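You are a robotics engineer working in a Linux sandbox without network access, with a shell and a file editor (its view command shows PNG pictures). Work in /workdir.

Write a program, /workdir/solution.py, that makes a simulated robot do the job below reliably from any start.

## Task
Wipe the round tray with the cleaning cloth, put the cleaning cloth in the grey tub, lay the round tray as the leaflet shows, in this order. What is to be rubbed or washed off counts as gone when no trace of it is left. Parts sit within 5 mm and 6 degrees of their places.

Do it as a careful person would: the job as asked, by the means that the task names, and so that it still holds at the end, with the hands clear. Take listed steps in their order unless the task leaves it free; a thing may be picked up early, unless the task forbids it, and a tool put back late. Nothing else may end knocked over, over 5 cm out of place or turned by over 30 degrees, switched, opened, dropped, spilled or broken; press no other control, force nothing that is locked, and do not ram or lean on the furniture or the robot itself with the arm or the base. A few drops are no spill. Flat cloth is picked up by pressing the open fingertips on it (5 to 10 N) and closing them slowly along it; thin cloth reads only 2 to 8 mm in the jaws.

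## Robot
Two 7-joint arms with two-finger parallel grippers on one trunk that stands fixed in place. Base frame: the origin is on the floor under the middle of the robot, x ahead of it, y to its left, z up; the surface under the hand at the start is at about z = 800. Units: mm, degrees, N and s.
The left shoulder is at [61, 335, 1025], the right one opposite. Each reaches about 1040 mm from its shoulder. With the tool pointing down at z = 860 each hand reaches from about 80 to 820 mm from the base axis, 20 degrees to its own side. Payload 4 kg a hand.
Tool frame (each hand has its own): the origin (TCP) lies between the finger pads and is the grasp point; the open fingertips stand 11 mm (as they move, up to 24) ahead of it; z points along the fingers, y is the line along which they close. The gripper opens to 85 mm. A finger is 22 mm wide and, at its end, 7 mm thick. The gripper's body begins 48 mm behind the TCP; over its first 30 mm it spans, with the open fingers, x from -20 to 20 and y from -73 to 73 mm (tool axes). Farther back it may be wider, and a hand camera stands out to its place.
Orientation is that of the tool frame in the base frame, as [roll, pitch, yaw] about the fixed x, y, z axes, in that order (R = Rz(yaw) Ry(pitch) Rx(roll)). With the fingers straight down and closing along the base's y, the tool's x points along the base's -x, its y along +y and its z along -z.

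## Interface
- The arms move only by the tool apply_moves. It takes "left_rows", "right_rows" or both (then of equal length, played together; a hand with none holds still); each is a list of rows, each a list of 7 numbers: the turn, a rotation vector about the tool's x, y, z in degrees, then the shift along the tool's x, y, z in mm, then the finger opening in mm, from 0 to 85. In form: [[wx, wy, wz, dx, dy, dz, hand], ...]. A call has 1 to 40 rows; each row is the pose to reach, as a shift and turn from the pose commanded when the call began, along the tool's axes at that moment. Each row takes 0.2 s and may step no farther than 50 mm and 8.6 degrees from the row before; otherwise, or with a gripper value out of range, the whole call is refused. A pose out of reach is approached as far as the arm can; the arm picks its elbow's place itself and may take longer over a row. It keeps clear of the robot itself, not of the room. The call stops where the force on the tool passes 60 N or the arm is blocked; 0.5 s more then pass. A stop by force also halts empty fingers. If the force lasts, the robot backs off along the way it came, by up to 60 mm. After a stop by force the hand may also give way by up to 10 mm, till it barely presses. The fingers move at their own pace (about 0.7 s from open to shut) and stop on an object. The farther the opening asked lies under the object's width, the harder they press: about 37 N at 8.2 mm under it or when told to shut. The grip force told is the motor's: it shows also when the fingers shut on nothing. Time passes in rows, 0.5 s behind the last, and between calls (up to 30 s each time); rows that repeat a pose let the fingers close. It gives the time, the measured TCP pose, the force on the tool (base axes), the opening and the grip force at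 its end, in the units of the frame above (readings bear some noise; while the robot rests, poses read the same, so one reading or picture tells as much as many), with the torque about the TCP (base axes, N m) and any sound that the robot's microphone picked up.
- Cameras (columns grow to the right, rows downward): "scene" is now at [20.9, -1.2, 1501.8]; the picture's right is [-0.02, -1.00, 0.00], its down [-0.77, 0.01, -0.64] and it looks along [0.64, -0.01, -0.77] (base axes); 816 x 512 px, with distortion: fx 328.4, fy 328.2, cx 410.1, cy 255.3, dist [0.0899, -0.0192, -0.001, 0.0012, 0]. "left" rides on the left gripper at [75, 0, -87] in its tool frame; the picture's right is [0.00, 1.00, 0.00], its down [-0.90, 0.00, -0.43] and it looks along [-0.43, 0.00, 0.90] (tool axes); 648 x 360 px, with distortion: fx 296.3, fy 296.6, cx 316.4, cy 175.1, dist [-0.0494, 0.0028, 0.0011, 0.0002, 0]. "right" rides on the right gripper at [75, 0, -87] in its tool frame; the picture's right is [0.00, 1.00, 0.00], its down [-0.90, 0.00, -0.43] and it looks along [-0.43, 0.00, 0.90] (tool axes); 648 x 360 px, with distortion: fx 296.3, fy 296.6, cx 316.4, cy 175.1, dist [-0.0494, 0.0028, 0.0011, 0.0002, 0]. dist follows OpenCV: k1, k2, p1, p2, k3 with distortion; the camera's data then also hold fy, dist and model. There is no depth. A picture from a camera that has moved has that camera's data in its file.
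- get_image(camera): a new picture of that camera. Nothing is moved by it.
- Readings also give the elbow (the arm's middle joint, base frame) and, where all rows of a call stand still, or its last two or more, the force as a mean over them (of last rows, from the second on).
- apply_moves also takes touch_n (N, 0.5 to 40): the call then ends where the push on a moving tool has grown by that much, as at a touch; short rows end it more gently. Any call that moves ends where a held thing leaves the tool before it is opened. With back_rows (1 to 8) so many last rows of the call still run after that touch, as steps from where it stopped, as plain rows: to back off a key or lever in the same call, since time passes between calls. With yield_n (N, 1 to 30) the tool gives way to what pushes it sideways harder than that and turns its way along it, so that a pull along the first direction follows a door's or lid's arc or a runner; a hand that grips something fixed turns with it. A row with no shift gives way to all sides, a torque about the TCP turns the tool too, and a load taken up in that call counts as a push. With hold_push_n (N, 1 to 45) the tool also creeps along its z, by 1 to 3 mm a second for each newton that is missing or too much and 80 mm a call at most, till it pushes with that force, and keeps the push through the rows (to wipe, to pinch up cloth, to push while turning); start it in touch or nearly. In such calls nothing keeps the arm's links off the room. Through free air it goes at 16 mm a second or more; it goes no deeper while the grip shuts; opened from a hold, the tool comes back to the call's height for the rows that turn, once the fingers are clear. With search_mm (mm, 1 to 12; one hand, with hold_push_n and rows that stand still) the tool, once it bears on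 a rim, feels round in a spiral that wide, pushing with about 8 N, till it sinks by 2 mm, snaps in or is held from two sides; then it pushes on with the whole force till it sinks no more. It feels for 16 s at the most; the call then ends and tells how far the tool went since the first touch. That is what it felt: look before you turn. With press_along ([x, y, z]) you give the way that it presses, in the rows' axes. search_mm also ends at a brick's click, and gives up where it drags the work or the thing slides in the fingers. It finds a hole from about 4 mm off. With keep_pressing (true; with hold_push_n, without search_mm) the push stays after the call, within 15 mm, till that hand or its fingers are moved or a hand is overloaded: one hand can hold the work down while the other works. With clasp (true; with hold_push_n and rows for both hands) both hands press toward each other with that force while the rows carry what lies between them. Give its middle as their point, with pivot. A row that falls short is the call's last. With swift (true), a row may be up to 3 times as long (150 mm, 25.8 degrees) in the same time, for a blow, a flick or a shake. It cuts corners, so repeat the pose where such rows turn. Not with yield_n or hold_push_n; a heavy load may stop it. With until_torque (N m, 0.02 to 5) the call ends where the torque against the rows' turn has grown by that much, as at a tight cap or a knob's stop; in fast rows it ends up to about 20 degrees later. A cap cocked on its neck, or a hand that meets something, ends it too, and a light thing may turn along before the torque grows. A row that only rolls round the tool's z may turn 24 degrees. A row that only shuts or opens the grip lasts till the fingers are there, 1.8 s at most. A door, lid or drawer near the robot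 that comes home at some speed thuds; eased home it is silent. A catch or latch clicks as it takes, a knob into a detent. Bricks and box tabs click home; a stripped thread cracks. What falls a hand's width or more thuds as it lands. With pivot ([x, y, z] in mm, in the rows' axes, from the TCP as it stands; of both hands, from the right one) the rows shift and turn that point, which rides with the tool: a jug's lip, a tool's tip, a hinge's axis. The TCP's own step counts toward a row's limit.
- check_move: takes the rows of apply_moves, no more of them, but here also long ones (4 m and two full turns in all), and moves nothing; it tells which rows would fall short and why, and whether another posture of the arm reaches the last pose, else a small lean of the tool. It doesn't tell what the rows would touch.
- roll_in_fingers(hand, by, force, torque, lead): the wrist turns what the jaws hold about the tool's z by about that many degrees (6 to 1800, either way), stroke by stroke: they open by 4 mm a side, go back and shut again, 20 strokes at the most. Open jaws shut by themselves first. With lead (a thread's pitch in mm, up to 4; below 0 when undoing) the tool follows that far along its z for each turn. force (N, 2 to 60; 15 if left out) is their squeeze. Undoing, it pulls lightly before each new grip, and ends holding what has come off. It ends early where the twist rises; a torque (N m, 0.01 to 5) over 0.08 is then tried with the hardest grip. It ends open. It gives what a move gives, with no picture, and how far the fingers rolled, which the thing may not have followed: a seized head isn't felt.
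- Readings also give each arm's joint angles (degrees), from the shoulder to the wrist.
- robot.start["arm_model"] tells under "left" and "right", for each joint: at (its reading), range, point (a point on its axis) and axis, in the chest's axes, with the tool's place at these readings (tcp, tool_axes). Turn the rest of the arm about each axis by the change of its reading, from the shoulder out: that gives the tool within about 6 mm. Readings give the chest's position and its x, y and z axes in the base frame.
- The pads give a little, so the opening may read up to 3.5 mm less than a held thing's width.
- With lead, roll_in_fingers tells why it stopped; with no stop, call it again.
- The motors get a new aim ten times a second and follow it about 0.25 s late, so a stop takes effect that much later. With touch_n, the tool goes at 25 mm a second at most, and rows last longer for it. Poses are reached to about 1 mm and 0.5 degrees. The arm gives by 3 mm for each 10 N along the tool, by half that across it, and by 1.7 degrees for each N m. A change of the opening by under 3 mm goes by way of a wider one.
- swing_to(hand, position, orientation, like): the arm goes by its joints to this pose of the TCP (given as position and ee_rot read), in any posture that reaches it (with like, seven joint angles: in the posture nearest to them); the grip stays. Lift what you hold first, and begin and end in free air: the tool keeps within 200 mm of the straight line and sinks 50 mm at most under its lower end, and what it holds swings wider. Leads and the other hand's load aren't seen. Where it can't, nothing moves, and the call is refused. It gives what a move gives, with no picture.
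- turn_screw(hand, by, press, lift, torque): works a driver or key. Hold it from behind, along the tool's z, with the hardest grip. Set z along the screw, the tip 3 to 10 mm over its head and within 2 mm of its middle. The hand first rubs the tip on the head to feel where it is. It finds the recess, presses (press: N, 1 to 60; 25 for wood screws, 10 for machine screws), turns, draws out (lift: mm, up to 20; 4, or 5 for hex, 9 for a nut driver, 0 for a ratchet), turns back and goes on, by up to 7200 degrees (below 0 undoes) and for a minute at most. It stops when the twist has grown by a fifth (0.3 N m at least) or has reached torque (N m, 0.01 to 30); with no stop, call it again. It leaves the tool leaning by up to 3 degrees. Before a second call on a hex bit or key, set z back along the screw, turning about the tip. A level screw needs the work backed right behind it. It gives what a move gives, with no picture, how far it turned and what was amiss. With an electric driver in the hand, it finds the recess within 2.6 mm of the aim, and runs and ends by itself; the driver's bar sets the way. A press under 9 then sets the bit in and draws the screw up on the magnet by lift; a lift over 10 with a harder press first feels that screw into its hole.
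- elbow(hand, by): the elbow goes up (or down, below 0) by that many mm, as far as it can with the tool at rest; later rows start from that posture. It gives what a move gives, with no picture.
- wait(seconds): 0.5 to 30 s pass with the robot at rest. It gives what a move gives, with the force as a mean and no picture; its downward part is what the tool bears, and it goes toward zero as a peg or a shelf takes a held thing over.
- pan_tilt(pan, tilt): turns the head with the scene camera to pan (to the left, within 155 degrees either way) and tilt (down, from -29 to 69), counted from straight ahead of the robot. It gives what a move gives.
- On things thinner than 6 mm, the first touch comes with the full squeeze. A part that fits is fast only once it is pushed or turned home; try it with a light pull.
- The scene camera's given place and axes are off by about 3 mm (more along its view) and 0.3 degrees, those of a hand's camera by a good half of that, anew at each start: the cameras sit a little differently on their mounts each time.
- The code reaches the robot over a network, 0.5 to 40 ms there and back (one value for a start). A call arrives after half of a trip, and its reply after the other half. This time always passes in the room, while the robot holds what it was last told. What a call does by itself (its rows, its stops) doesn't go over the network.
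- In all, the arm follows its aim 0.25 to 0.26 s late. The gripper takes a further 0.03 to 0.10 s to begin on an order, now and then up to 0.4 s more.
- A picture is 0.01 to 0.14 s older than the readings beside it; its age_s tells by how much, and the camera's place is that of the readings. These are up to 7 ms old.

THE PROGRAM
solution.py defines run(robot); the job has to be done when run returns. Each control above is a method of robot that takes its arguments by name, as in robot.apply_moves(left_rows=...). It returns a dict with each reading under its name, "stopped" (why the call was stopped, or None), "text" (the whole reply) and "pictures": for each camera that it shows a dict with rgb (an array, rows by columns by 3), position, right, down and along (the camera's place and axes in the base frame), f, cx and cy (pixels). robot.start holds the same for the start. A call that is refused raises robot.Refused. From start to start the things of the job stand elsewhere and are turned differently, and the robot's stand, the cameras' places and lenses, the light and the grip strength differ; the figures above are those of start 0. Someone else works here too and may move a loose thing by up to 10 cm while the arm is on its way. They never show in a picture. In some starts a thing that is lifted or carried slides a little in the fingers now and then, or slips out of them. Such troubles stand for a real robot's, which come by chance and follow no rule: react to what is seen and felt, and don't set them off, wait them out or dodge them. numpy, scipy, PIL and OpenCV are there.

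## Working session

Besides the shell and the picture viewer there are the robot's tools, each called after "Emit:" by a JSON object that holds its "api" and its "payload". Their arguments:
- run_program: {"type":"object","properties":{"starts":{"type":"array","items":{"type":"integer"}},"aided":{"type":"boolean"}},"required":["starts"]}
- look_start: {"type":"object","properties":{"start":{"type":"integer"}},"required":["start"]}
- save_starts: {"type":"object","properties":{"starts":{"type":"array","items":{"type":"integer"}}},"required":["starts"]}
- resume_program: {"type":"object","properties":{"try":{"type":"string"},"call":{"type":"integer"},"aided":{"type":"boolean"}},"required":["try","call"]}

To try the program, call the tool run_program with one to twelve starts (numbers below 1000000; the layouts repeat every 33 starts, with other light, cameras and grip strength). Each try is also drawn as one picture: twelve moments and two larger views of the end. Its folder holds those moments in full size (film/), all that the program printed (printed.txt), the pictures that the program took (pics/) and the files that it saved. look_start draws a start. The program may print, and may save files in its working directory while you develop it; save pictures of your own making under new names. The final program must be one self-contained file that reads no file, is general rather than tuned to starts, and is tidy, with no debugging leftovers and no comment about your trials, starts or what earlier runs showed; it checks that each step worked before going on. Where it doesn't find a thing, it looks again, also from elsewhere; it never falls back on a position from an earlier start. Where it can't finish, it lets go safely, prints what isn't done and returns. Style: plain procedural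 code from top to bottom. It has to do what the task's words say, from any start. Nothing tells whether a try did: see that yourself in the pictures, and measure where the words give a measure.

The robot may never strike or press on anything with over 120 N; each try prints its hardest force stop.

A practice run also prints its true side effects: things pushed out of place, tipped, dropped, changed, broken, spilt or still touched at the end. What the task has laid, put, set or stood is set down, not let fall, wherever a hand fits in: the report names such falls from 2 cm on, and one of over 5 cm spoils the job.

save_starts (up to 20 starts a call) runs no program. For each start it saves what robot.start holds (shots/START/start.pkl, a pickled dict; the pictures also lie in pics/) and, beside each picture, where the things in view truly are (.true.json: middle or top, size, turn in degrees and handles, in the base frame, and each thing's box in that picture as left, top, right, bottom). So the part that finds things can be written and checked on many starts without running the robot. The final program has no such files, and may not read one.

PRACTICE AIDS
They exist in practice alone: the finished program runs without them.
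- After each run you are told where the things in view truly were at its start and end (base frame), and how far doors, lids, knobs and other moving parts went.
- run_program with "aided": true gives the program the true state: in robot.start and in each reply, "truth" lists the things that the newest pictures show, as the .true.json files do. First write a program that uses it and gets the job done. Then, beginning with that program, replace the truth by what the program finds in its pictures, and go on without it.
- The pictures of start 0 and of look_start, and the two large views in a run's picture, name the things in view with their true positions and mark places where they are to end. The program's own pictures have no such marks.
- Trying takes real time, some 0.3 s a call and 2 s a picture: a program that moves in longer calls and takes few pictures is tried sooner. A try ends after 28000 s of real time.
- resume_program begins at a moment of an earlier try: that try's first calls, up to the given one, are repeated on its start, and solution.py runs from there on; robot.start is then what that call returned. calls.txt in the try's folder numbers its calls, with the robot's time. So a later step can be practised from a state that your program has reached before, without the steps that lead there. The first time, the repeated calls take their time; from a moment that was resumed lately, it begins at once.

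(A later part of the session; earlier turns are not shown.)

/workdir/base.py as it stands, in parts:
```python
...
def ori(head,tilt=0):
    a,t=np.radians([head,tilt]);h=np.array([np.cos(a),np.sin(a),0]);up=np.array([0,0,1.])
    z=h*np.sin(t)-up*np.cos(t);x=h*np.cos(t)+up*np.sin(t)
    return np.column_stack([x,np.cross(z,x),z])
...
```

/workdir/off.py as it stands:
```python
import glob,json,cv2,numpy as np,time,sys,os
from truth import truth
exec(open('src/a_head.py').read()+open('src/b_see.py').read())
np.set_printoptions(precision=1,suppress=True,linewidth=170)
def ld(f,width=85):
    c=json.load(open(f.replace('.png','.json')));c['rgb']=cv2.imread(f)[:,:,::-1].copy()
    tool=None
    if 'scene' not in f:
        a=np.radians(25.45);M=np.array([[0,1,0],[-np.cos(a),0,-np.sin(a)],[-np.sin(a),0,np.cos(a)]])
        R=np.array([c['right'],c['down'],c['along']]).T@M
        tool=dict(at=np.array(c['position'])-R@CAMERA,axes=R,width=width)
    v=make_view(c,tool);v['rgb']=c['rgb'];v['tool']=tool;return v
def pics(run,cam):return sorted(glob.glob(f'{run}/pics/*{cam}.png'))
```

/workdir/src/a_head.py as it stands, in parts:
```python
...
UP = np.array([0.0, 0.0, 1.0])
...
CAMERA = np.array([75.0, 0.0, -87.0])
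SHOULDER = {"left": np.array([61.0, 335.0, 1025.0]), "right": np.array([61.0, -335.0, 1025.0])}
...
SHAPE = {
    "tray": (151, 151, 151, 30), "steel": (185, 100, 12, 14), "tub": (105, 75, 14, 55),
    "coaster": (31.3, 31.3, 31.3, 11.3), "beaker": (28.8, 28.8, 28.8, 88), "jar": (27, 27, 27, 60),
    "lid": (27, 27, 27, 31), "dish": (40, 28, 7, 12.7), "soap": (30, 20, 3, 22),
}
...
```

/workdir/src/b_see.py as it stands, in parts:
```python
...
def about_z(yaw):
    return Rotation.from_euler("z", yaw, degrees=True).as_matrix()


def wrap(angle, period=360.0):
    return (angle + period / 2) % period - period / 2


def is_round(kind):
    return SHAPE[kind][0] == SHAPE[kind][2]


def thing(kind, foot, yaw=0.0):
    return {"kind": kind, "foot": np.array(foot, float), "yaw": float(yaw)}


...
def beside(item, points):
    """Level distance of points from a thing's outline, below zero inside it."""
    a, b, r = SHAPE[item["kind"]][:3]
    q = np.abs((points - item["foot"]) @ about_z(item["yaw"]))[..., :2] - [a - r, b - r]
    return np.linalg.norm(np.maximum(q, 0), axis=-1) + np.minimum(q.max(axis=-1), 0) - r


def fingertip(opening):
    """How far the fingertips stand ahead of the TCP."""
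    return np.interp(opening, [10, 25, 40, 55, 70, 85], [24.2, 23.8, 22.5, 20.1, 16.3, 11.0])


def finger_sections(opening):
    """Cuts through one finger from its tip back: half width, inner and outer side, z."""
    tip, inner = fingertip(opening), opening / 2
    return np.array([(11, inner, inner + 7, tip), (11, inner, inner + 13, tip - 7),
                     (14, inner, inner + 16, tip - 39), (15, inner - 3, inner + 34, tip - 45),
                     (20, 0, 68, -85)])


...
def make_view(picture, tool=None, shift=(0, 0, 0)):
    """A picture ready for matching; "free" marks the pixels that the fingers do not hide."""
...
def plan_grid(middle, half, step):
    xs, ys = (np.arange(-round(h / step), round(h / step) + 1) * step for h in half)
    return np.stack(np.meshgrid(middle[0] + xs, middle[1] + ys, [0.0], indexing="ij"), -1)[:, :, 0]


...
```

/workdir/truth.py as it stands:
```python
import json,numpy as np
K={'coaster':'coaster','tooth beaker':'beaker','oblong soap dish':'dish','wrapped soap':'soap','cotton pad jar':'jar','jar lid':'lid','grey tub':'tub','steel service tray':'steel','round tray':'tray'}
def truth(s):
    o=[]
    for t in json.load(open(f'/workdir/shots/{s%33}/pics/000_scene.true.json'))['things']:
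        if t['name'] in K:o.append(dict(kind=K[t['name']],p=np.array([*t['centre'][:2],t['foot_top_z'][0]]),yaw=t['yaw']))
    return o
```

View /workdir/v/m.png

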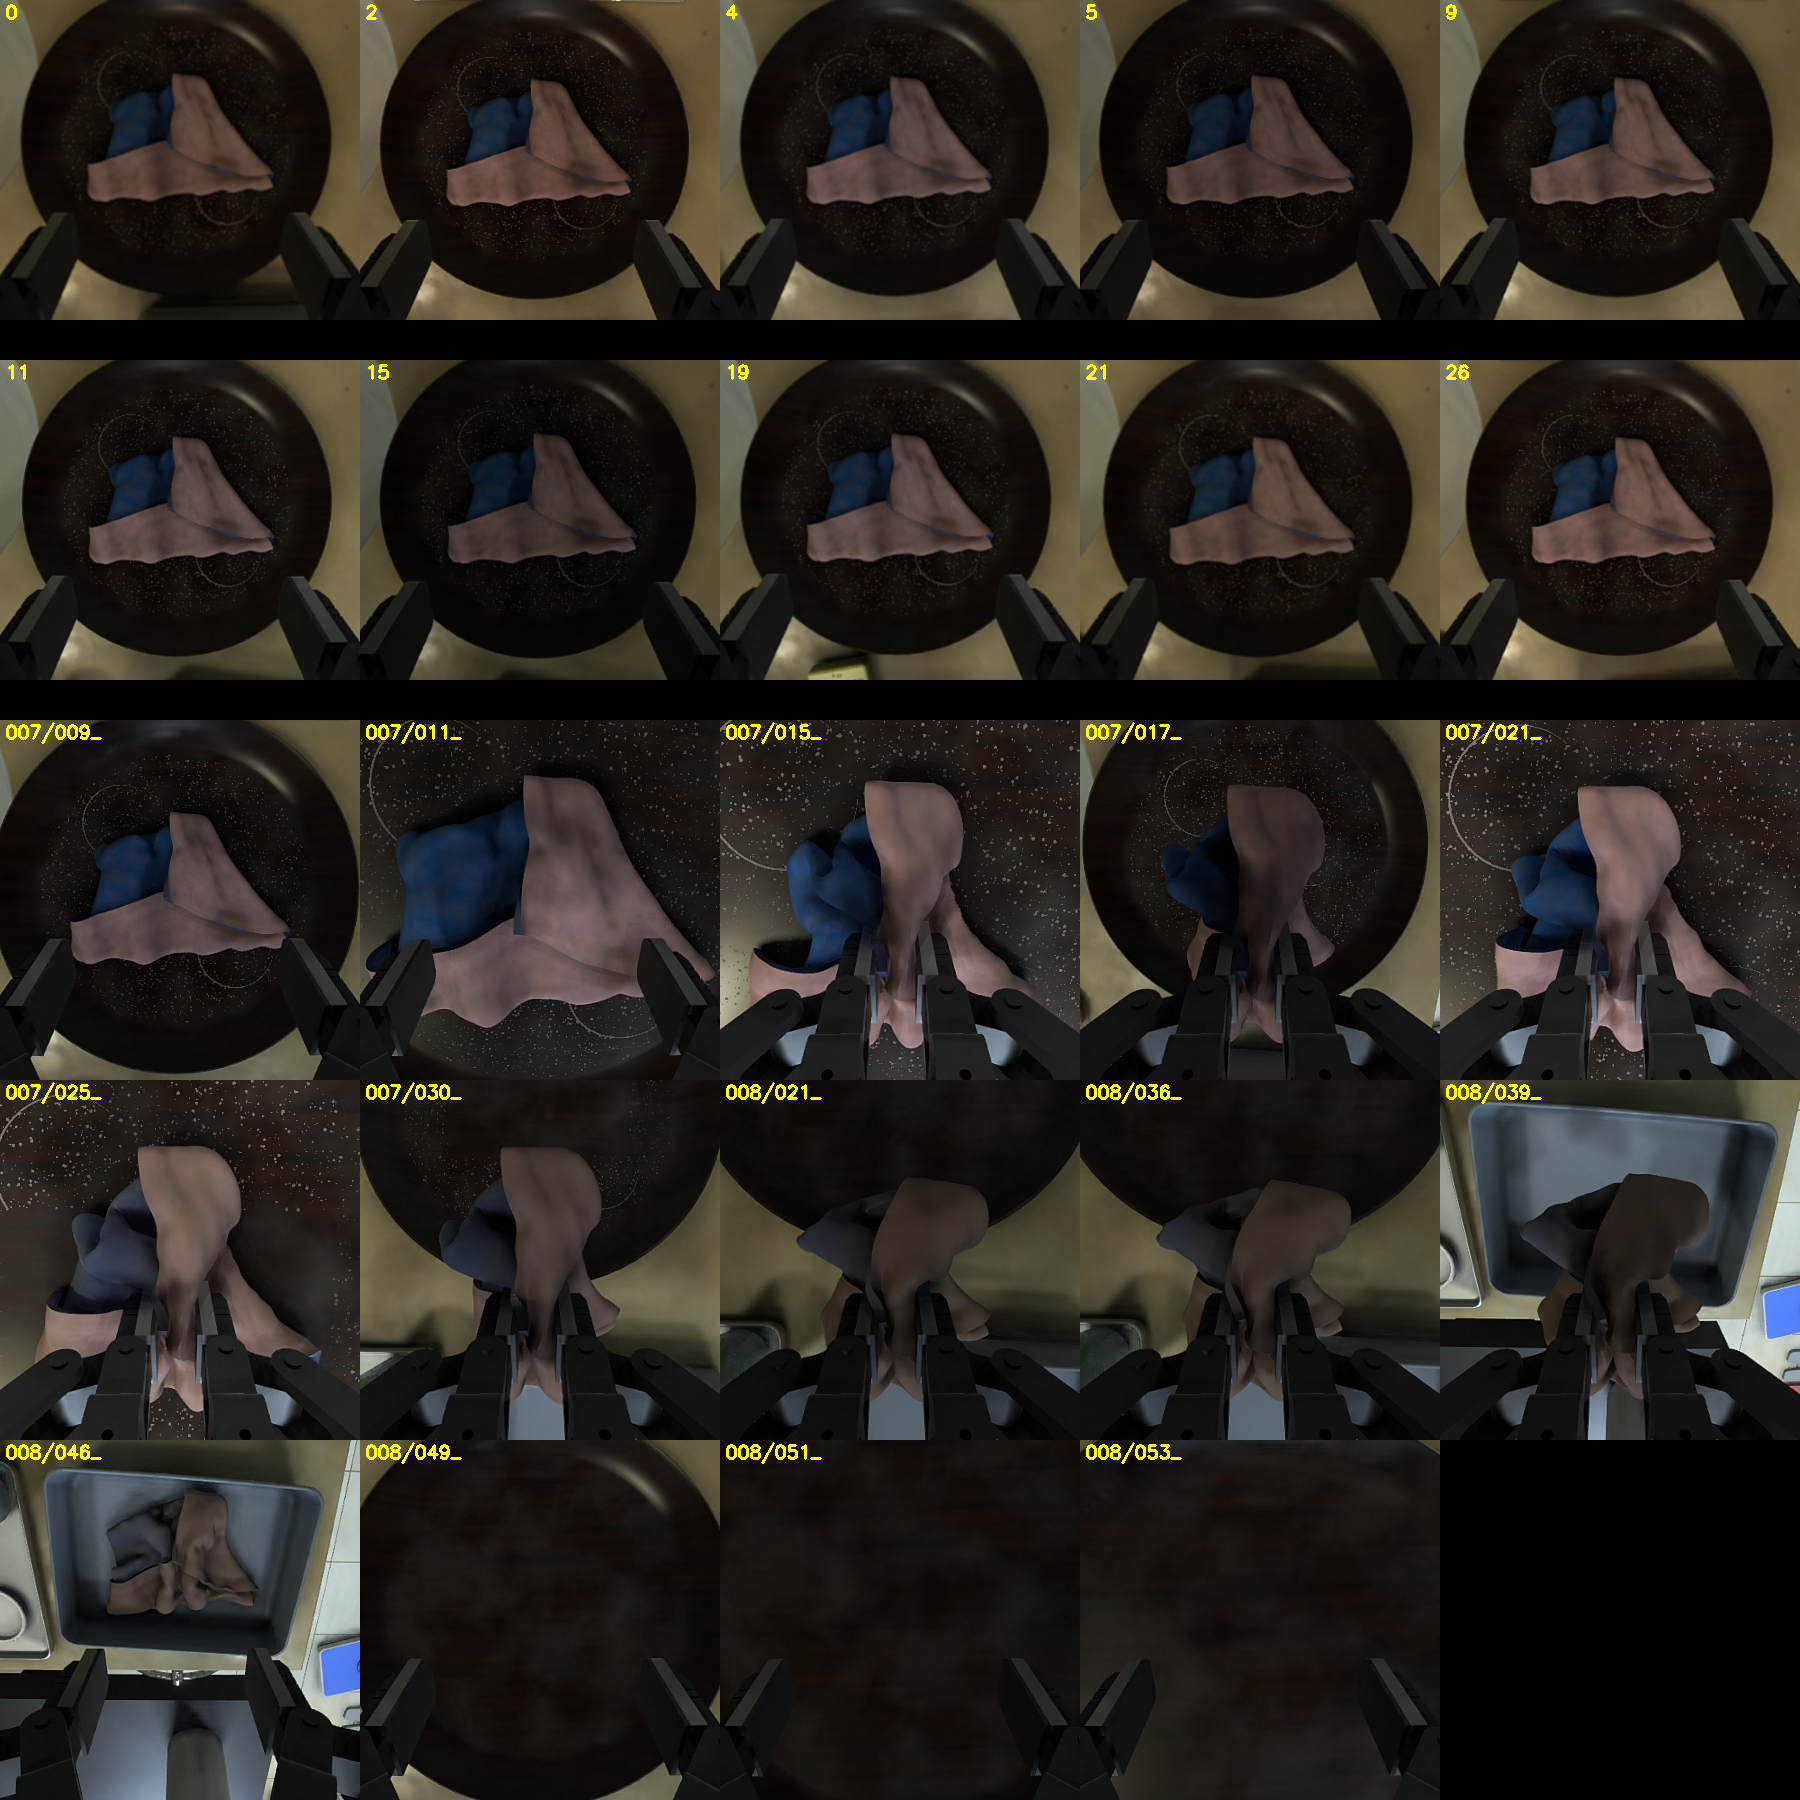

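```bash
cd /workdir && cat >> src/a_head.py <<'E'
# Ways to grip a part: place and closing direction in its frame, width, height of the contact and of the tips.
GRIPS = {
    "coaster": [((0, 0), None, 62.6, 7, 2)],
    "beaker": [((0, 0), None, 57.6, 84, 62)],
    "jar": [((0, 0), None, 54, 45, 26)],
    "lid": [((0, 0), None, 15, 23, 13)],
    "soap": [((0, 0), 90, 40, 17, 11)],
    "dish": [((0, 0), 90, 56, 8, 2)] + [((x, 0), 0, 4, 9, 5.5) for x in (-38, 38)]
            + [((0, y), 90, 4, 9, 5.5) for y in (-26, 26)],
}
# The leaflet's plan, stage by stage: kind, place from the tray's middle and height over the tray's floor.
LEAFLET = [
    [("jar", -50, -55, 0), ("dish", -50, 40, 0), ("coaster", 50, 46, 0), ("coaster", 50, -46, 0)],
    [("lid", -50, -55, 56), ("soap", -50, 40, 4)],
    [("beaker", 50, 46, 4), ("beaker", 50, -46, 4)],
]
LEAFLET_YAW = -90.0
PARTS = ["lid", "soap", "beaker", "beaker", "dish", "jar", "coaster", "coaster"]
FLOOR = {"tray": 5.0, "steel": 4.0, "tub": 4.0}
TRAVEL = 940.0
PARK = {"left": np.array([380.0, 560.0, 1094.0, 0.0, 18.0]), "right": np.array([400.0, -450.0, 1094.0, 0.0, 18.0])}
E
cat > src/c_move.py <<'E'


# ---------------------------------------------------------------- moving
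# A pose is (x, y, z, heading, tilt): the heading is the side the camera is on, the tilt swings the fingers to it.

def tool_axes(pose):
    return Rotation.from_euler("xyz", [180, -pose[4], pose[3]], degrees=True).as_matrix()


def at_height(pose, z):
    return np.r_[pose[:2], z, pose[3:]]


def raised(pose, by):
    return at_height(pose, pose[2] + by)


def bearing(hand, point):
    return np.degrees(np.arctan2(*(point[:2] - SHOULDER[hand][:2])[::-1]))


def in_reach(hand, pose):
    wrist = pose[:3] - 309.5 * tool_axes(pose)[:, 2]
    return 280 < np.linalg.norm(wrist - SHOULDER[hand]) < 712 and abs(pose[3] - bearing(hand, pose)) < 106


def note(job, reply):
    for hand in SHOULDER:
        if hand + "_position" in reply:
            arm = job[hand]
            axes = Rotation.from_euler("xyz", reply[hand + "_ee_rot"], degrees=True).as_matrix()
            heading = arm["pose"][3] + wrap(np.degrees(np.arctan2(axes[0, 1], -axes[1, 1])) - arm["pose"][3])
            arm.update(at=np.array(reply[hand + "_position"], float), axes=axes, width=reply[hand + "_width"])
            arm["pose"] = np.r_[arm["at"], heading, np.degrees(np.arcsin(axes[2, 0]))]
    return reply.get("stopped")


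def move(job, hand, stops, step=45.0, rest=0, **options):
    """Go through the stops along straight lines; gives the reason if the arm was stopped."""
    arm = job[hand]
    poses = [arm["pose"]]
    for stop in stops:
        way = stop - poses[-1]
        count = int(max(np.linalg.norm(way[:3]) / step, np.linalg.norm(way[3:]) / 7.5)) + 1
        poses += list(poses[-1] + np.outer(np.arange(1, count + 1) / count, way))
    poses = poses[1:] + poses[-1:] * rest
    for batch in np.array_split(poses, (len(poses) + 23) // 24):
        lag = arm["pose"] - job[hand].get("aim", arm["pose"])
        rows = [[*Rotation.from_matrix(arm["axes"].T @ tool_axes(pose)).as_rotvec(degrees=True),
                 *(pose[:3] - arm["at"]) @ arm["axes"], arm["opening"]] for pose in batch]
        arm["pose"][3] = batch[len(batch) // 2][3]
        stopped = note(job, job["robot"].apply_moves(**{hand + "_rows": np.array(rows).tolist()}, **options))
        if stopped:
            return stopped
        if np.linalg.norm(arm["at"] - batch[-1][:3]) > 25 and "hold_push_n" not in options:
            return "the arm fell short"
    return None


def settle(job, hand, pose):
    """Take out what error is left after a move."""
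    for _ in range(3):
        error = job[hand]["pose"] - pose
        if np.linalg.norm(error[:3]) < 0.7 and np.abs(error[3:]).max() < 0.5 or move(job, hand, [pose], touch_n=6):
            return


def set_opening(job, hand, *openings, **options):
    job[hand]["opening"] = float(openings[-1])
    rows = [[0.0] * 6 + [float(opening)] for opening in openings]
    return note(job, job["robot"].apply_moves(**{hand + "_rows": rows}, **options))


def travel(job, hand, pose, opening=85.0):
    """Take an empty hand to a pose, over the top of everything on the counter."""
    arm, other = job[hand], "left" if hand == "right" else "right"
    if np.linalg.norm(job[other]["at"] - PARK[other][:3]) > 150 and pose is not PARK[hand]:
        travel(job, other, PARK[other])
    for _ in range(3):
        if arm["at"][2] < TRAVEL - 15:
            move(job, hand, [at_height(arm["pose"], TRAVEL)])
        arm["opening"] = float(opening)
        stops = [at_height(pose, TRAVEL), pose] if pose[2] < TRAVEL else [pose]
        stopped = move(job, hand, stops, rest=1)
        if not stopped and np.linalg.norm(arm["at"] - pose[:3]) < 8:
            return
    raise RuntimeError(f"the {hand} hand did not get where it was sent ({stopped})")


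def snap(job, camera):
    picture = job["robot"].get_image(camera=camera)["pictures"][camera]
    if camera == "scene":
        return make_view(picture, shift=job["scene shift"])
    arm = job[camera]
    return make_view(picture, arm, arm["axes"] @ arm["camera shift"])


def viewpoint(hand, point, distance, turn=0.0):
    """A pose from which the hand's camera looks down on a point."""
    for tilt, back in ((20, 20), (10, 0), (0, -30), (30, 50), (40, 100), (0, -90), (50, 150)):
        pose = np.r_[point[:2], point[2] + distance, bearing(hand, point) + turn, tilt]
        pose[:3] -= tool_axes(pose) @ CAMERA + about_z(pose[3]) @ [back, 0, 0]
        pose[2] = max(pose[2], TRAVEL)
        if in_reach(hand, pose):
            return pose
    return None


def look_at(job, hand, point, distance=235.0, turn=0.0):
    pose = viewpoint(hand, point, distance, turn)
    if pose is None:
        raise RuntimeError(f"the {hand} hand cannot look at {np.round(point)}")
    travel(job, hand, pose)
    return snap(job, hand)
E
sed -i '/lag = arm\["pose"\]/d' src/c_move.py
cat > src/d_plan.py <<'E'


# ---------------------------------------------------------------- planning

def hand_points(opening):
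    """Points on the outside of the hand, in the tool frame."""
    cuts = finger_sections(opening)
    cuts = np.concatenate([np.linspace(a, b, n) for a, b, n in zip(cuts, cuts[1:], (2, 5, 2, 5))])
    points = [(sx * x, side * y, z) for x, y0, y1, z in cuts for y in np.linspace(y0, y1, 3)
              for sx in (-1, -0.33, 0.33, 1) for side in (-1, 1)]
    for x0, x1, y, z in ((-20, 20, 22, -48), (-55, -20, 15, -82), (62, 97, 14, -84), (-38, 38, 38, -100)):
        points += [(x, side * y, z) for x in np.linspace(x0, x1, 4) for side in (-1, 0, 1)]
    return np.array(points)


def clearance(things, points):
    """The least distance of the points from the things; trays and the tub are hollow."""
    least = 30.0
    for item in things:
        out = beside(item, points)
        over = points[:, 2] - item["foot"][2] - SHAPE[item["kind"]][3]
        if item["kind"] == "tray":
            over = over - np.minimum(out + 5, 0)
        if item["kind"] in FLOOR:
            out = np.maximum(out, -out - {"tray": 30, "steel": 8, "tub": 12}[item["kind"]])
        least = min(least, np.maximum(out, over).min())
    return least


def others(job, part, place):
    """What stands in the way at a place: all but the part itself and what it rests on there."""
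    return [job[kind] for kind in FLOOR] + [
        other for other in job["parts"] if other is not part and not (
            other["foot"][2] < place["foot"][2] - 2 and np.linalg.norm((other["foot"] - place["foot"])[:2]) < 20)]


def grip_pose(item, grip, heading, tilt):
    offset, _, width, contact, tips = grip
    pose = np.r_[item["foot"] + about_z(item["yaw"]) @ [*offset, contact], heading, tilt]
    lean = np.radians(tilt)
    pose[:3] += tool_axes(pose)[:, 2] * ((contact - tips - 11 * abs(np.sin(lean))) / np.cos(lean) - fingertip(width))
    return pose


def rate_pose(job, hand, part, place, grip, heading, tilt, gaps):
    """Merit, clearance, pose and opening for the hand that holds the part at a place."""
    pose = grip_pose(place, grip, heading, tilt)
    if not (in_reach(hand, pose) and in_reach(hand, at_height(pose, max(TRAVEL, pose[2] + 50)))):
        return None
    near = [item for item in others(job, part, place) if beside(item, pose[:3]) < 130]
    rated = []
    for gap in gaps:
        opening = min(85.0, grip[2] + 2 * gap)
        clear = clearance(near, pose[:3] + hand_points(opening) @ tool_axes(pose).T)
        merit = min(clear, 7) + 0.4 * min(clear, gap) + 0.03 * clear - abs(heading - bearing(hand, pose)) / 90
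        rated.append((merit, clear, pose, opening))
    return max(rated, key=lambda r: r[0])


def plan_transfer(job, hand, part, goal):
    """The best way for one hand to take a part to a goal, or None."""
    best = None
    for grip in GRIPS[part["kind"]]:
        pinch = grip[2] < 10
        for tilt in (0, 6) if pinch else (0, 8, 15, 22, 30):
            ends = []
            for place, gaps in ((part, (3.5, 6, 9)), (goal, (3,))):
                first, pitch = (0, 12) if grip[1] is None else (place["yaw"] + grip[1] + 90, 180)
                headings = bearing(hand, place["foot"]) + wrap(first + np.arange(0, 360, pitch) - bearing(hand, place["foot"]))
                turns = (0, 180) if pinch and place is goal else (0,)
                ends.append([r for r in (rate_pose(job, hand, part, dict(place, yaw=place["yaw"] + turn), grip, heading, tilt, gaps)
                                         for heading in headings for turn in turns) if r and r[1] > 1])
            if all(ends):
                take, put = (max(rated, key=lambda r: r[0]) for rated in ends)
                merit = take[0] + put[0] - tilt / 12 - 8 * pinch
                if best is None or merit > best["merit"]:
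                    best = {"merit": merit, "clear": min(take[1], put[1]), "hand": hand, "part": part, "goal": goal,
                            "grip": grip, "take": take[2], "wide": take[3], "put": put[2], "loose": put[3]}
    return best


def free_places(job, part):
    """The roomiest spots on the steel tray for setting a part down in between."""
    steel, size = job["steel"], SHAPE[part["kind"]][0]
    spots = plan_grid((0, 0), np.array(SHAPE["steel"][:2]) - size - 20, 8).reshape(-1, 3)
    spots = steel["foot"] + spots @ about_z(steel["yaw"]).T + FLOOR["steel"] * UP
    room = np.min([beside(item, spots) for item in job["parts"]] + [8 - 2 * beside(steel, spots) - size], axis=0) - size
    worth = np.minimum(room, 45) - np.linalg.norm(spots - SHOULDER["right"], axis=1) / 40
    places = []
    while len(places) < 5 and room[worth.argmax()] > 10 and worth.max() > -100:
        places.append(spots[worth.argmax()])
        worth[np.linalg.norm(spots - places[-1], axis=1) < 45] = -100
    yaws = [0] if is_round(part["kind"]) else [LEAFLET_YAW, LEAFLET_YAW + 45, LEAFLET_YAW + 90]
    return [thing(part["kind"], spot, yaw) for spot in places for yaw in yaws]


def plan_relay(job, part, goal):
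    """The best way to set a part down where the right hand can take it on to its goal."""
    best = None
    for place in free_places(job, part):
        kept = dict(part)
        part.update(place)
        onward = plan_transfer(job, "right", part, goal)
        part.update(kept)
        for hand in ("right", "left") if onward else ():
            plan = plan_transfer(job, hand, part, place)
            if plan:
                plan.update(merit=plan["merit"] + onward["merit"], clear=min(plan["clear"], onward["clear"]))
                best = plan if best is None or plan["merit"] > best["merit"] else best
        if best and best["clear"] > 6:
            break
    return best


def plan_next(job, goals, spare):
    """Choose the next transfer: straight to a goal if it can be, else a relay, else clear a neighbour away."""
    pairs = [(part, goal) for goal in goals for part in spare if part["kind"] == goal["kind"]]
    plans = []
    for plan_for in (lambda part, goal: plan_transfer(job, "right", part, goal),
                     lambda part, goal: plan_relay(job, part, goal)):
        for part, goal in pairs:
            plan = plan_for(part, goal)
            if plan and plan["clear"] > 4:
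                return plan
            plans += [plan] if plan else []
    if plans and max(plan["clear"] for plan in plans) > 2:
        return max(plans, key=lambda plan: plan["clear"])
    for part, goal in pairs:
        for other in sorted(spare, key=lambda item: beside(item, part["foot"])):
            if other is not part and min(beside(other, part["foot"]), beside(other, goal["foot"])) < 80:
                for place in free_places(job, other):
                    plan = plan_transfer(job, "right", other, place) or plan_transfer(job, "left", other, place)
                    if plan:
                        return plan
    return max(plans, key=lambda plan: plan["clear"], default=None)
E
cat > t4.py <<'E'
from off import *
exec(open('src/c_move.py').read()+open('src/d_plan.py').read())
import base
print=__builtins__.print
assert np.allclose(tool_axes([0,0,0,30,20]),base.ori(30,20))
for s in map(int,sys.argv[1:]):
    T=[thing(t['kind'],t['p'],t['yaw']) for t in truth(s)];t0=time.time()
    job={t['kind']:t for t in T if t['kind'] in FLOOR};job['parts']=[t for t in T if t['kind'] in GRIPS]
    spare=list(job['parts']);line=f'{s:2d} '
    for stage in LEAFLET:
        goals=[thing(k,job['tray']['foot']+[x,y,z+5],-90) for k,x,y,z in stage]
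        for n in range(10):
            if not goals:break
            p=plan_next(job,goals,spare)
            if p is None:line+='FAIL ';break
            fin=any(p['goal'] is g for g in goals)
            line+=('' if fin else p['hand'][0].upper()+'>')+p['part']['kind'][:2]+('P' if p['grip'][2]<10 else '')+' t%d h%d/%d c%.0f|'%(p['take'][4],p['take'][3],p['put'][3],p['clear'])
            p['part'].update(p['goal'])
            if fin:goals=[g for g in goals if g is not p['goal']];spare=[x for x in spare if x is not p['part']]
    print(line,'%.0fs'%(time.time()-t0),flush=True)
E
export OMP_NUM_THREADS=1; (timeout 550 python t4.py $(seq 0 16) >/tmp/a &  timeout 550 python t4.py $(seq 17 32) >/tmp/b; wait); cat /tmp/a /tmp/b
```

```text
 0 ja t30 h48/11 c30|diP t0 h-12/0 c10|co t15 h144/12 c8|co t22 h-36/11 c3|li t0 h48/11 c17|so t0 h89/89 c10|be t15 h59/12 c27|be t15 h36/11 c15| 4s
 1 ja t15 h60/11 c21|diP t6 h90/89 c30|co t15 h12/24 c17|co t8 h84/23 c14|li t30 h72/11 c28|so t0 h0/89 c30|be t15 h59/24 c25|be t8 h48/48 c28| 2s
 2 ja t30 h48/11 c30|diP t0 h90/90 c30|co t8 h35/24 c7|co t8 h0/12 c12|li t0 h48/11 c20|L>so t0 h34/-90 c8|so t0 h90/90 c8|be t15 h47/24 c30|be t8 h36/48 c28| 2s
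 3 ja t0 h36/0 c17|diP t0 h90/90 c20|co t8 h35/23 c7|L>co t0 h-47/-72 c2|co t8 h107/0 c13|li t0 h48/0 c10|so t0 h90/90 c10|be t8 h59/11 c30|be t8 h36/0 c16| 5s
 4 ja t8 h60/11 c11|di t0 h91/90 c14|co t8 h0/24 c15|co t8 h83/12 c9|li t0 h47/11 c16|so t0 h3/90 c30|be t15 h47/24 c29|be t8 h47/48 c28| 2s
 5 ja t0 h83/11 c28|diP t0 h0/0 c18|co t30 h132/12 c6|co t15 h-48/11 c3|li t8 h72/11 c30|L>so t22 h-60/-89 c8|so t0 h89/89 c8|be t15 h59/12 c27|be t15 h36/11 c15| 9s
 6 diP t0 h76/0 c30|co t15 h35/12 c6|co t15 h-11/11 c5|L>ja t0 h12/-48 c17|ja t0 h35/0 c18|li t15 h12/11 c12|so t0 h89/89 c10|be t15 h84/12 c30|be t15 h36/11 c15| 3s
 7 ja t8 h60/11 c16|diP t0 h90/90 c24|co t15 h156/24 c10|co t30 h-48/36 c7|li t22 h12/11 c13|so t22 h89/90 c5|be t15 h48/24 c30|be t8 h60/48 c28| 2s
 8 ja t8 h48/11 c17|co t8 h12/24 c15|L>diP t0 h-22/0 c7|di t0 h90/90 c7|R>co t0 h48/59 c2|co t8 h59/12 c12|li t0 h47/11 c17|so t0 h0/90 c30|be t15 h60/24 c30|be t8 h36/48 c28| 8s
 9 ja t8 h60/11 c21|diP t0 h90/90 c30|co t8 h0/24 c21|co t22 h120/12 c5|li t0 h23/11 c19|R>be t0 h47/48 c30|L>so t15 h-100/0 c1|so t0 h0/90 c30|be t22 h59/24 c30|be t8 h48/48 c28| 4s
10 ja t0 h60/11 c18|diP t0 h90/90 c30|co t30 h60/12 c27|co t8 h0/11 c12|li t0 h47/11 c12|so t15 h135/90 c8|be t8 h36/12 c30|be t8 h36/47 c28| 2s
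11 ja t22 h60/24 c16|diP t6 h74/90 c19|co t15 h24/24 c12|co t30 h-35/36 c4|so t22 h96/90 c19|L>li t0 h23/-47 c13|li t0 h60/24 c13|be t22 h72/24 c26|be t15 h48/24 c17| 3s
12 ja t8 h60/11 c21|diP t0 h59/90 c17|co t8 h0/24 c25|co t22 h96/12 c5|li t0 h47/11 c17|L>so t0 h51/-90 c8|so t0 h90/90 c8|be t15 h48/24 c30|be t8 h48/48 c28| 2s
13 ja t15 h47/11 c17|di t0 h103/89 c8|co t15 h-23/12 c9|co t15 h120/11 c4|li t0 h48/11 c17|so t0 h-1/89 c14|be t15 h72/12 c30|be t15 h36/11 c15| 2s
14 ja t15 h60/11 c19|co t15 h24/24 c10|co t22 h84/23 c5|L>di t15 h-51/-44 c7|di t15 h-44/89 c7|li t15 h11/11 c13|so t8 h104/89 c25|be t15 h60/24 c27|be t8 h48/48 c28| 2s
15 ja t30 h60/24 c17|co t15 h84/24 c10|L>diP t0 h91/-90 c18|di t0 h90/90 c18|L>co t0 h0/84 c8|co t30 h84/36 c8|li t15 h60/24 c10|so t8 h91/90 c10|be t22 h23/24 c27|be t15 h60/24 c17| 2s
16 ja t0 h47/11 c17|diP t0 h90/90 c24|co t8 h23/24 c10|L>co t30 h-156/12 c5|co t8 h11/12 c12|li t30 h47/11 c23|L>so t0 h-9/-90 c8|so t0 h90/90 c8|be t15 h72/24 c30|be t8 h60/48 c28| 6s
17 co t15 h24/24 c12|L>ja t0 h24/-23 c29|ja t0 h84/24 c29|L>diP t0 h89/-90 c8|di t0 h90/90 c8|L>co t22 h-132/24 c3|co t15 h95/24 c11|li t15 h59/24 c13|L>so t0 h-28/-89 c8|so t0 h90/90 c8|be t22 h60/24 c30|be t15 h48/24 c17| 7s
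18 ja t8 h60/11 c23|co t15 h144/24 c8|co t8 h-24/23 c7|L>di t0 h4/-89 c10|di t15 h90/89 c10|li t22 h47/11 c14|so t0 h90/89 c10|be t15 h48/24 c30|be t8 h47/48 c28| 2s
19 ja t30 h72/11 c26|diP t6 h90/90 c27|co t22 h156/11 c11|co t15 h11/11 c13|li t0 h0/11 c15|so t15 h-78/90 c7|be t22 h47/11 c30|be t15 h36/11 c15| 1s
20 ja t8 h48/11 c17|diP t0 h0/0 c18|co t15 h-24/24 c11|co t8 h0/12 c12|li t8 h72/11 c10|so t0 h45/90 c13|be t15 h36/24 c30|be t8 h48/48 c28| 2s
21 ja t0 h35/0 c21|co t15 h12/12 c11|co t22 h119/0 c5|L>di t0 h21/-90 c10|di t0 h90/90 c10|li t0 h36/0 c30|so t0 h86/90 c4|be t15 h71/12 c26|be t15 h35/0 c16| 2s
22 ja t15 h36/11 c23|diP t0 h0/0 c18|co t15 h-23/12 c9|co t22 h-36/11 c3|li t0 h24/11 c19|so t0 h21/89 c7|be t15 h59/12 c27|be t15 h35/11 c15| 7s
23 ja t15 h72/11 c12|diP t0 h19/90 c30|co t8 h35/24 c7|L>co t0 h-47/-23 c2|co t8 h24/12 c12|li t0 h48/11 c23|so t0 h89/90 c10|be t15 h47/24 c30|be t8 h36/48 c28| 7s
24 ja t8 h59/0 c30|diP t0 h90/90 c30|co t8 h35/23 c7|co t15 h120/0 c4|li t0 h36/0 c15|so t0 h90/90 c10|be t8 h36/11 c30|be t8 h35/0 c16| 2s
25 ja t30 h59/11 c30|diP t0 h89/90 c13|co t8 h36/24 c7|L>co t15 h-132/-24 c6|co t8 h-24/11 c12|li t0 h23/11 c19|so t0 h90/90 c10|be t8 h48/12 c30|be t8 h36/47 c28| 3s
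26 ja t8 h60/11 c21|diP t0 h90/90 c28|co t22 h11/12 c14|L>co t0 h-47/-84 c2|co t8 h84/12 c12|li t0 h0/11 c26|so t0 h95/90 c22|be t15 h60/24 c30|be t8 h36/48 c28| 7s
27 diP t0 h90/90 c30|co t8 h0/24 c23|L>ja t0 h12/-11 c18|ja t8 h60/11 c18|co t22 h23/12 c4|li t0 h48/11 c19|so t0 h89/90 c10|be t22 h60/24 c30|be t8 h47/48 c28| 8s
28 ja t22 h59/0 c19|diP t0 h90/90 c30|co t15 h0/12 c22|L>co t30 h-132/-72 c5|co t15 h36/0 c13|li t0 h35/0 c19|so t0 h90/90 c10|be t15 h72/12 c30|be t15 h36/0 c16| 6s
29 ja t15 h48/11 c17|co t15 h-23/12 c9|L>di t0 h8/-44 c9|di t0 h135/89 c9|co t22 h-36/11 c3|li t0 h48/11 c17|so t0 h91/89 c14|be t15 h47/12 c28|be t15 h48/11 c15| 5s
30 ja t22 h60/11 c23|diP t0 h0/0 c18|co t8 h-24/24 c8|R>co t0 h48/72 c2|co t8 h72/12 c12|li t8 h72/11 c10|so t0 h79/90 c6|be t15 h60/24 c27|be t8 h36/48 c28| 6s
31 co t15 h144/24 c10|co t30 h-35/24 c4|L>ja t0 h35/-36 c17|ja t0 h0/24 c30|L>diP t0 h0/0 c7|di t0 h90/90 c7|li t8 h48/24 c10|so t8 h81/90 c14|be t22 h48/24 c30|L>be t0 h12/-35 c17|be t15 h60/24 c17| 4s
32 ja t30 h84/11 c29|diP t0 h0/0 c18|co t15 h24/24 c12|co t22 h84/23 c4|li t0 h47/11 c12|so t0 h37/89 c7|be t15 h48/24 c30|be t8 h48/48 c28| 5s
```

```bash
cd /workdir && python - <<'E'
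s=open('src/d_plan.py').read()
s=s.replace('"steel": 8,','"steel": 5,').replace('merit = min(clear, 7) + 0.4','merit = min(clear, 7) + 2 * min(clear, 3) + 0.4').replace('8 * pinch','10 * pinch').replace('(3.5, 6, 9)','(3, 5.5, 9)')
i=s.index('def plan_next')
s=s[:i]+'''def plan_next(job, goals, spare):
    """Choose the next transfer: straight to a goal if it can be, else a relay, else clear a neighbour away."""
    pairs = [(part, goal) for goal in goals for part in spare if part["kind"] == goal["kind"]]
    best = None
    for relay in (False, True):
        for part, goal in pairs:
            plan = plan_relay(job, part, goal) if relay else plan_transfer(job, "right", part, goal)
            if plan and (best is None or plan["clear"] > best["clear"]):
                best = plan
                if best["clear"] > 4:
                    return best
        if best and best["clear"] > 2:
            return best
    for part, goal in pairs:
        for other in sorted(spare, key=lambda item: beside(item, part["foot"])):
            if other is not part and min(beside(other, part["foot"]), beside(other, goal["foot"])) < 80:
                for place in free_places(job, other):
                    plan = plan_transfer(job, "right", other, place) or plan_transfer(job, "left", other, place)
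                    if plan:
                        return plan
    return best
'''
open('src/d_plan.py','w').write(s)
s=open('src/a_head.py').read()
s=s.replace('"soap": [((0, 0), 90, 40, 17, 11)]','"soap": [((0, 0), 90, 40, 17, 11), ((0, 0), 0, 60, 17, 11)]')
open('src/a_head.py','w').write(s)
E
export OMP_NUM_THREADS=1; (timeout 550 python t4.py $(seq 0 16) >/tmp/a &  timeout 550 python t4.py $(seq 17 32) >/tmp/b; wait); cat /tmp/a /tmp/b | sed 's/ h[-0-9]*\/[-0-9]*//g'
```

```text
 0 ja t30 c30|diP t0 c10|co t15 c7|co t22 c5|li t0 c19|so t0 c11|be t15 c27|be t15 c15| 2s
 1 ja t15 c21|di t8 c5|co t15 c13|co t8 c14|li t30 c28|so t0 c30|be t15 c25|be t8 c28| 2s
 2 ja t30 c30|di t0 c5|co t8 c8|co t8 c12|li t0 c23|L>so t0 c11|so t0 c11|be t15 c30|be t8 c28| 3s
 3 ja t0 c17|di t0 c5|co t8 c7|co t8 c4|li t0 c11|so t0 c11|be t8 c30|be t8 c16| 2s
 4 ja t8 c11|di t0 c17|co t8 c18|co t8 c12|li t0 c19|so t0 c30|be t15 c29|be t8 c28| 2s
 5 ja t0 c28|di t0 c5|co t15 c4|co t15 c6|li t8 c30|so t30 c3|be t15 c27|be t15 c15| 2s
 6 co t15 c7|co t22 c7|di t0 c3|L>ja t0 c17|ja t0 c18|li t15 c12|so t0 c11|be t15 c30|be t15 c15| 3s
 7 ja t8 c16|di t0 c5|co t15 c12|co t30 c8|li t22 c13|so t22 c5|be t15 c30|be t8 c28| 2s
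 8 ja t8 c17|co t8 c17|co t8 c4|L>diP t0 c8|di t0 c8|li t0 c19|so t0 c30|be t15 c30|be t8 c28| 2s
 9 ja t8 c21|di t0 c5|co t8 c24|co t22 c6|li t0 c19|L>so t0 c8|so t0 c11|be t22 c30|be t8 c28| 2s
10 ja t0 c18|di t0 c5|co t30 c27|co t8 c12|li t0 c15|so t15 c8|be t8 c30|be t8 c28| 2s
11 ja t22 c16|diP t6 c19|co t15 c15|co t22 c5|so t22 c22|L>li t0 c16|li t0 c16|be t22 c26|be t15 c17| 4s
12 ja t8 c21|co t8 c14|co t22 c5|di t0 c3|li t0 c18|L>so t0 c11|so t0 c11|be t15 c30|be t8 c28| 3s
13 ja t15 c17|di t0 c6|co t15 c9|co t15 c6|li t0 c17|so t0 c17|be t15 c30|be t15 c15| 2s
14 ja t15 c19|co t15 c10|co t22 c5|L>di t15 c9|di t22 c10|li t15 c13|so t8 c25|be t15 c27|be t8 c28| 2s
15 ja t30 c17|di t22 c5|co t15 c13|L>co t0 c8|co t30 c8|li t15 c10|so t8 c11|be t22 c27|be t15 c17| 2s
16 ja t0 c17|di t0 c5|co t8 c10|co t8 c3|li t30 c23|L>so t0 c11|so t0 c11|be t15 c30|be t8 c28| 2s
17 co t15 c12|L>ja t0 c29|ja t0 c29|L>di t0 c5|di t0 c18|L>co t22 c3|co t15 c11|li t15 c13|L>so t0 c8|so t0 c11|be t22 c30|be t15 c17| 10s
18 ja t8 c30|co t15 c7|co t8 c7|L>di t0 c12|di t15 c12|li t22 c14|so t0 c11|be t15 c30|be t8 c28| 1s
19 ja t30 c26|di t0 c5|co t22 c12|co t15 c13|li t0 c9|so t8 c6|be t22 c30|be t15 c15| 1s
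20 ja t8 c17|co t15 c13|co t8 c12|di t22 c4|li t8 c10|so t0 c16|be t15 c30|be t8 c28| 3s
21 ja t0 c21|co t15 c11|co t22 c6|L>di t0 c12|di t0 c12|li t0 c30|so t0 c4|be t15 c26|be t15 c16| 2s
22 ja t15 c23|di t0 c5|co t15 c9|co t15 c4|li t0 c19|so t0 c7|be t15 c27|be t15 c15| 2s
23 ja t15 c12|di t15 c4|co t8 c7|co t8 c4|li t0 c26|so t0 c11|be t15 c30|be t8 c28| 2s
24 ja t8 c30|di t0 c5|co t8 c7|co t15 c6|li t0 c15|so t0 c11|be t8 c30|be t8 c16| 2s
25 ja t30 c30|di t0 c5|co t8 c7|co t8 c4|li t0 c22|so t0 c11|be t8 c30|be t8 c28| 2s
26 ja t8 c21|di t0 c5|co t22 c14|co t8 c4|li t0 c26|so t0 c25|be t15 c30|be t8 c28| 2s
27 di t0 c5|co t8 c23|co t22 c4|L>ja t0 c18|ja t8 c18|li t0 c19|so t0 c11|be t22 c30|be t8 c28| 3s
28 ja t22 c19|di t0 c5|co t15 c25|co t30 c3|li t0 c22|so t0 c11|be t15 c30|be t15 c16| 2s
29 ja t15 c17|co t15 c9|co t22 c5|L>di t0 c8|di t0 c8|li t0 c17|so t0 c17|be t15 c28|be t15 c15| 2s
30 ja t22 c23|di t0 c5|co t8 c8|co t8 c4|li t8 c10|so t0 c6|be t15 c27|be t8 c28| 2s
31 di t15 c5|co t15 c10|co t22 c5|L>ja t0 c17|ja t0 c17|li t8 c10|so t8 c16|be t22 c30|L>be t0 c17|be t15 c17| 5s
32 ja t30 c29|di t8 c5|co t15 c12|co t22 c4|li t0 c15|so t0 c7|be t15 c30|be t8 c28| 2s
```

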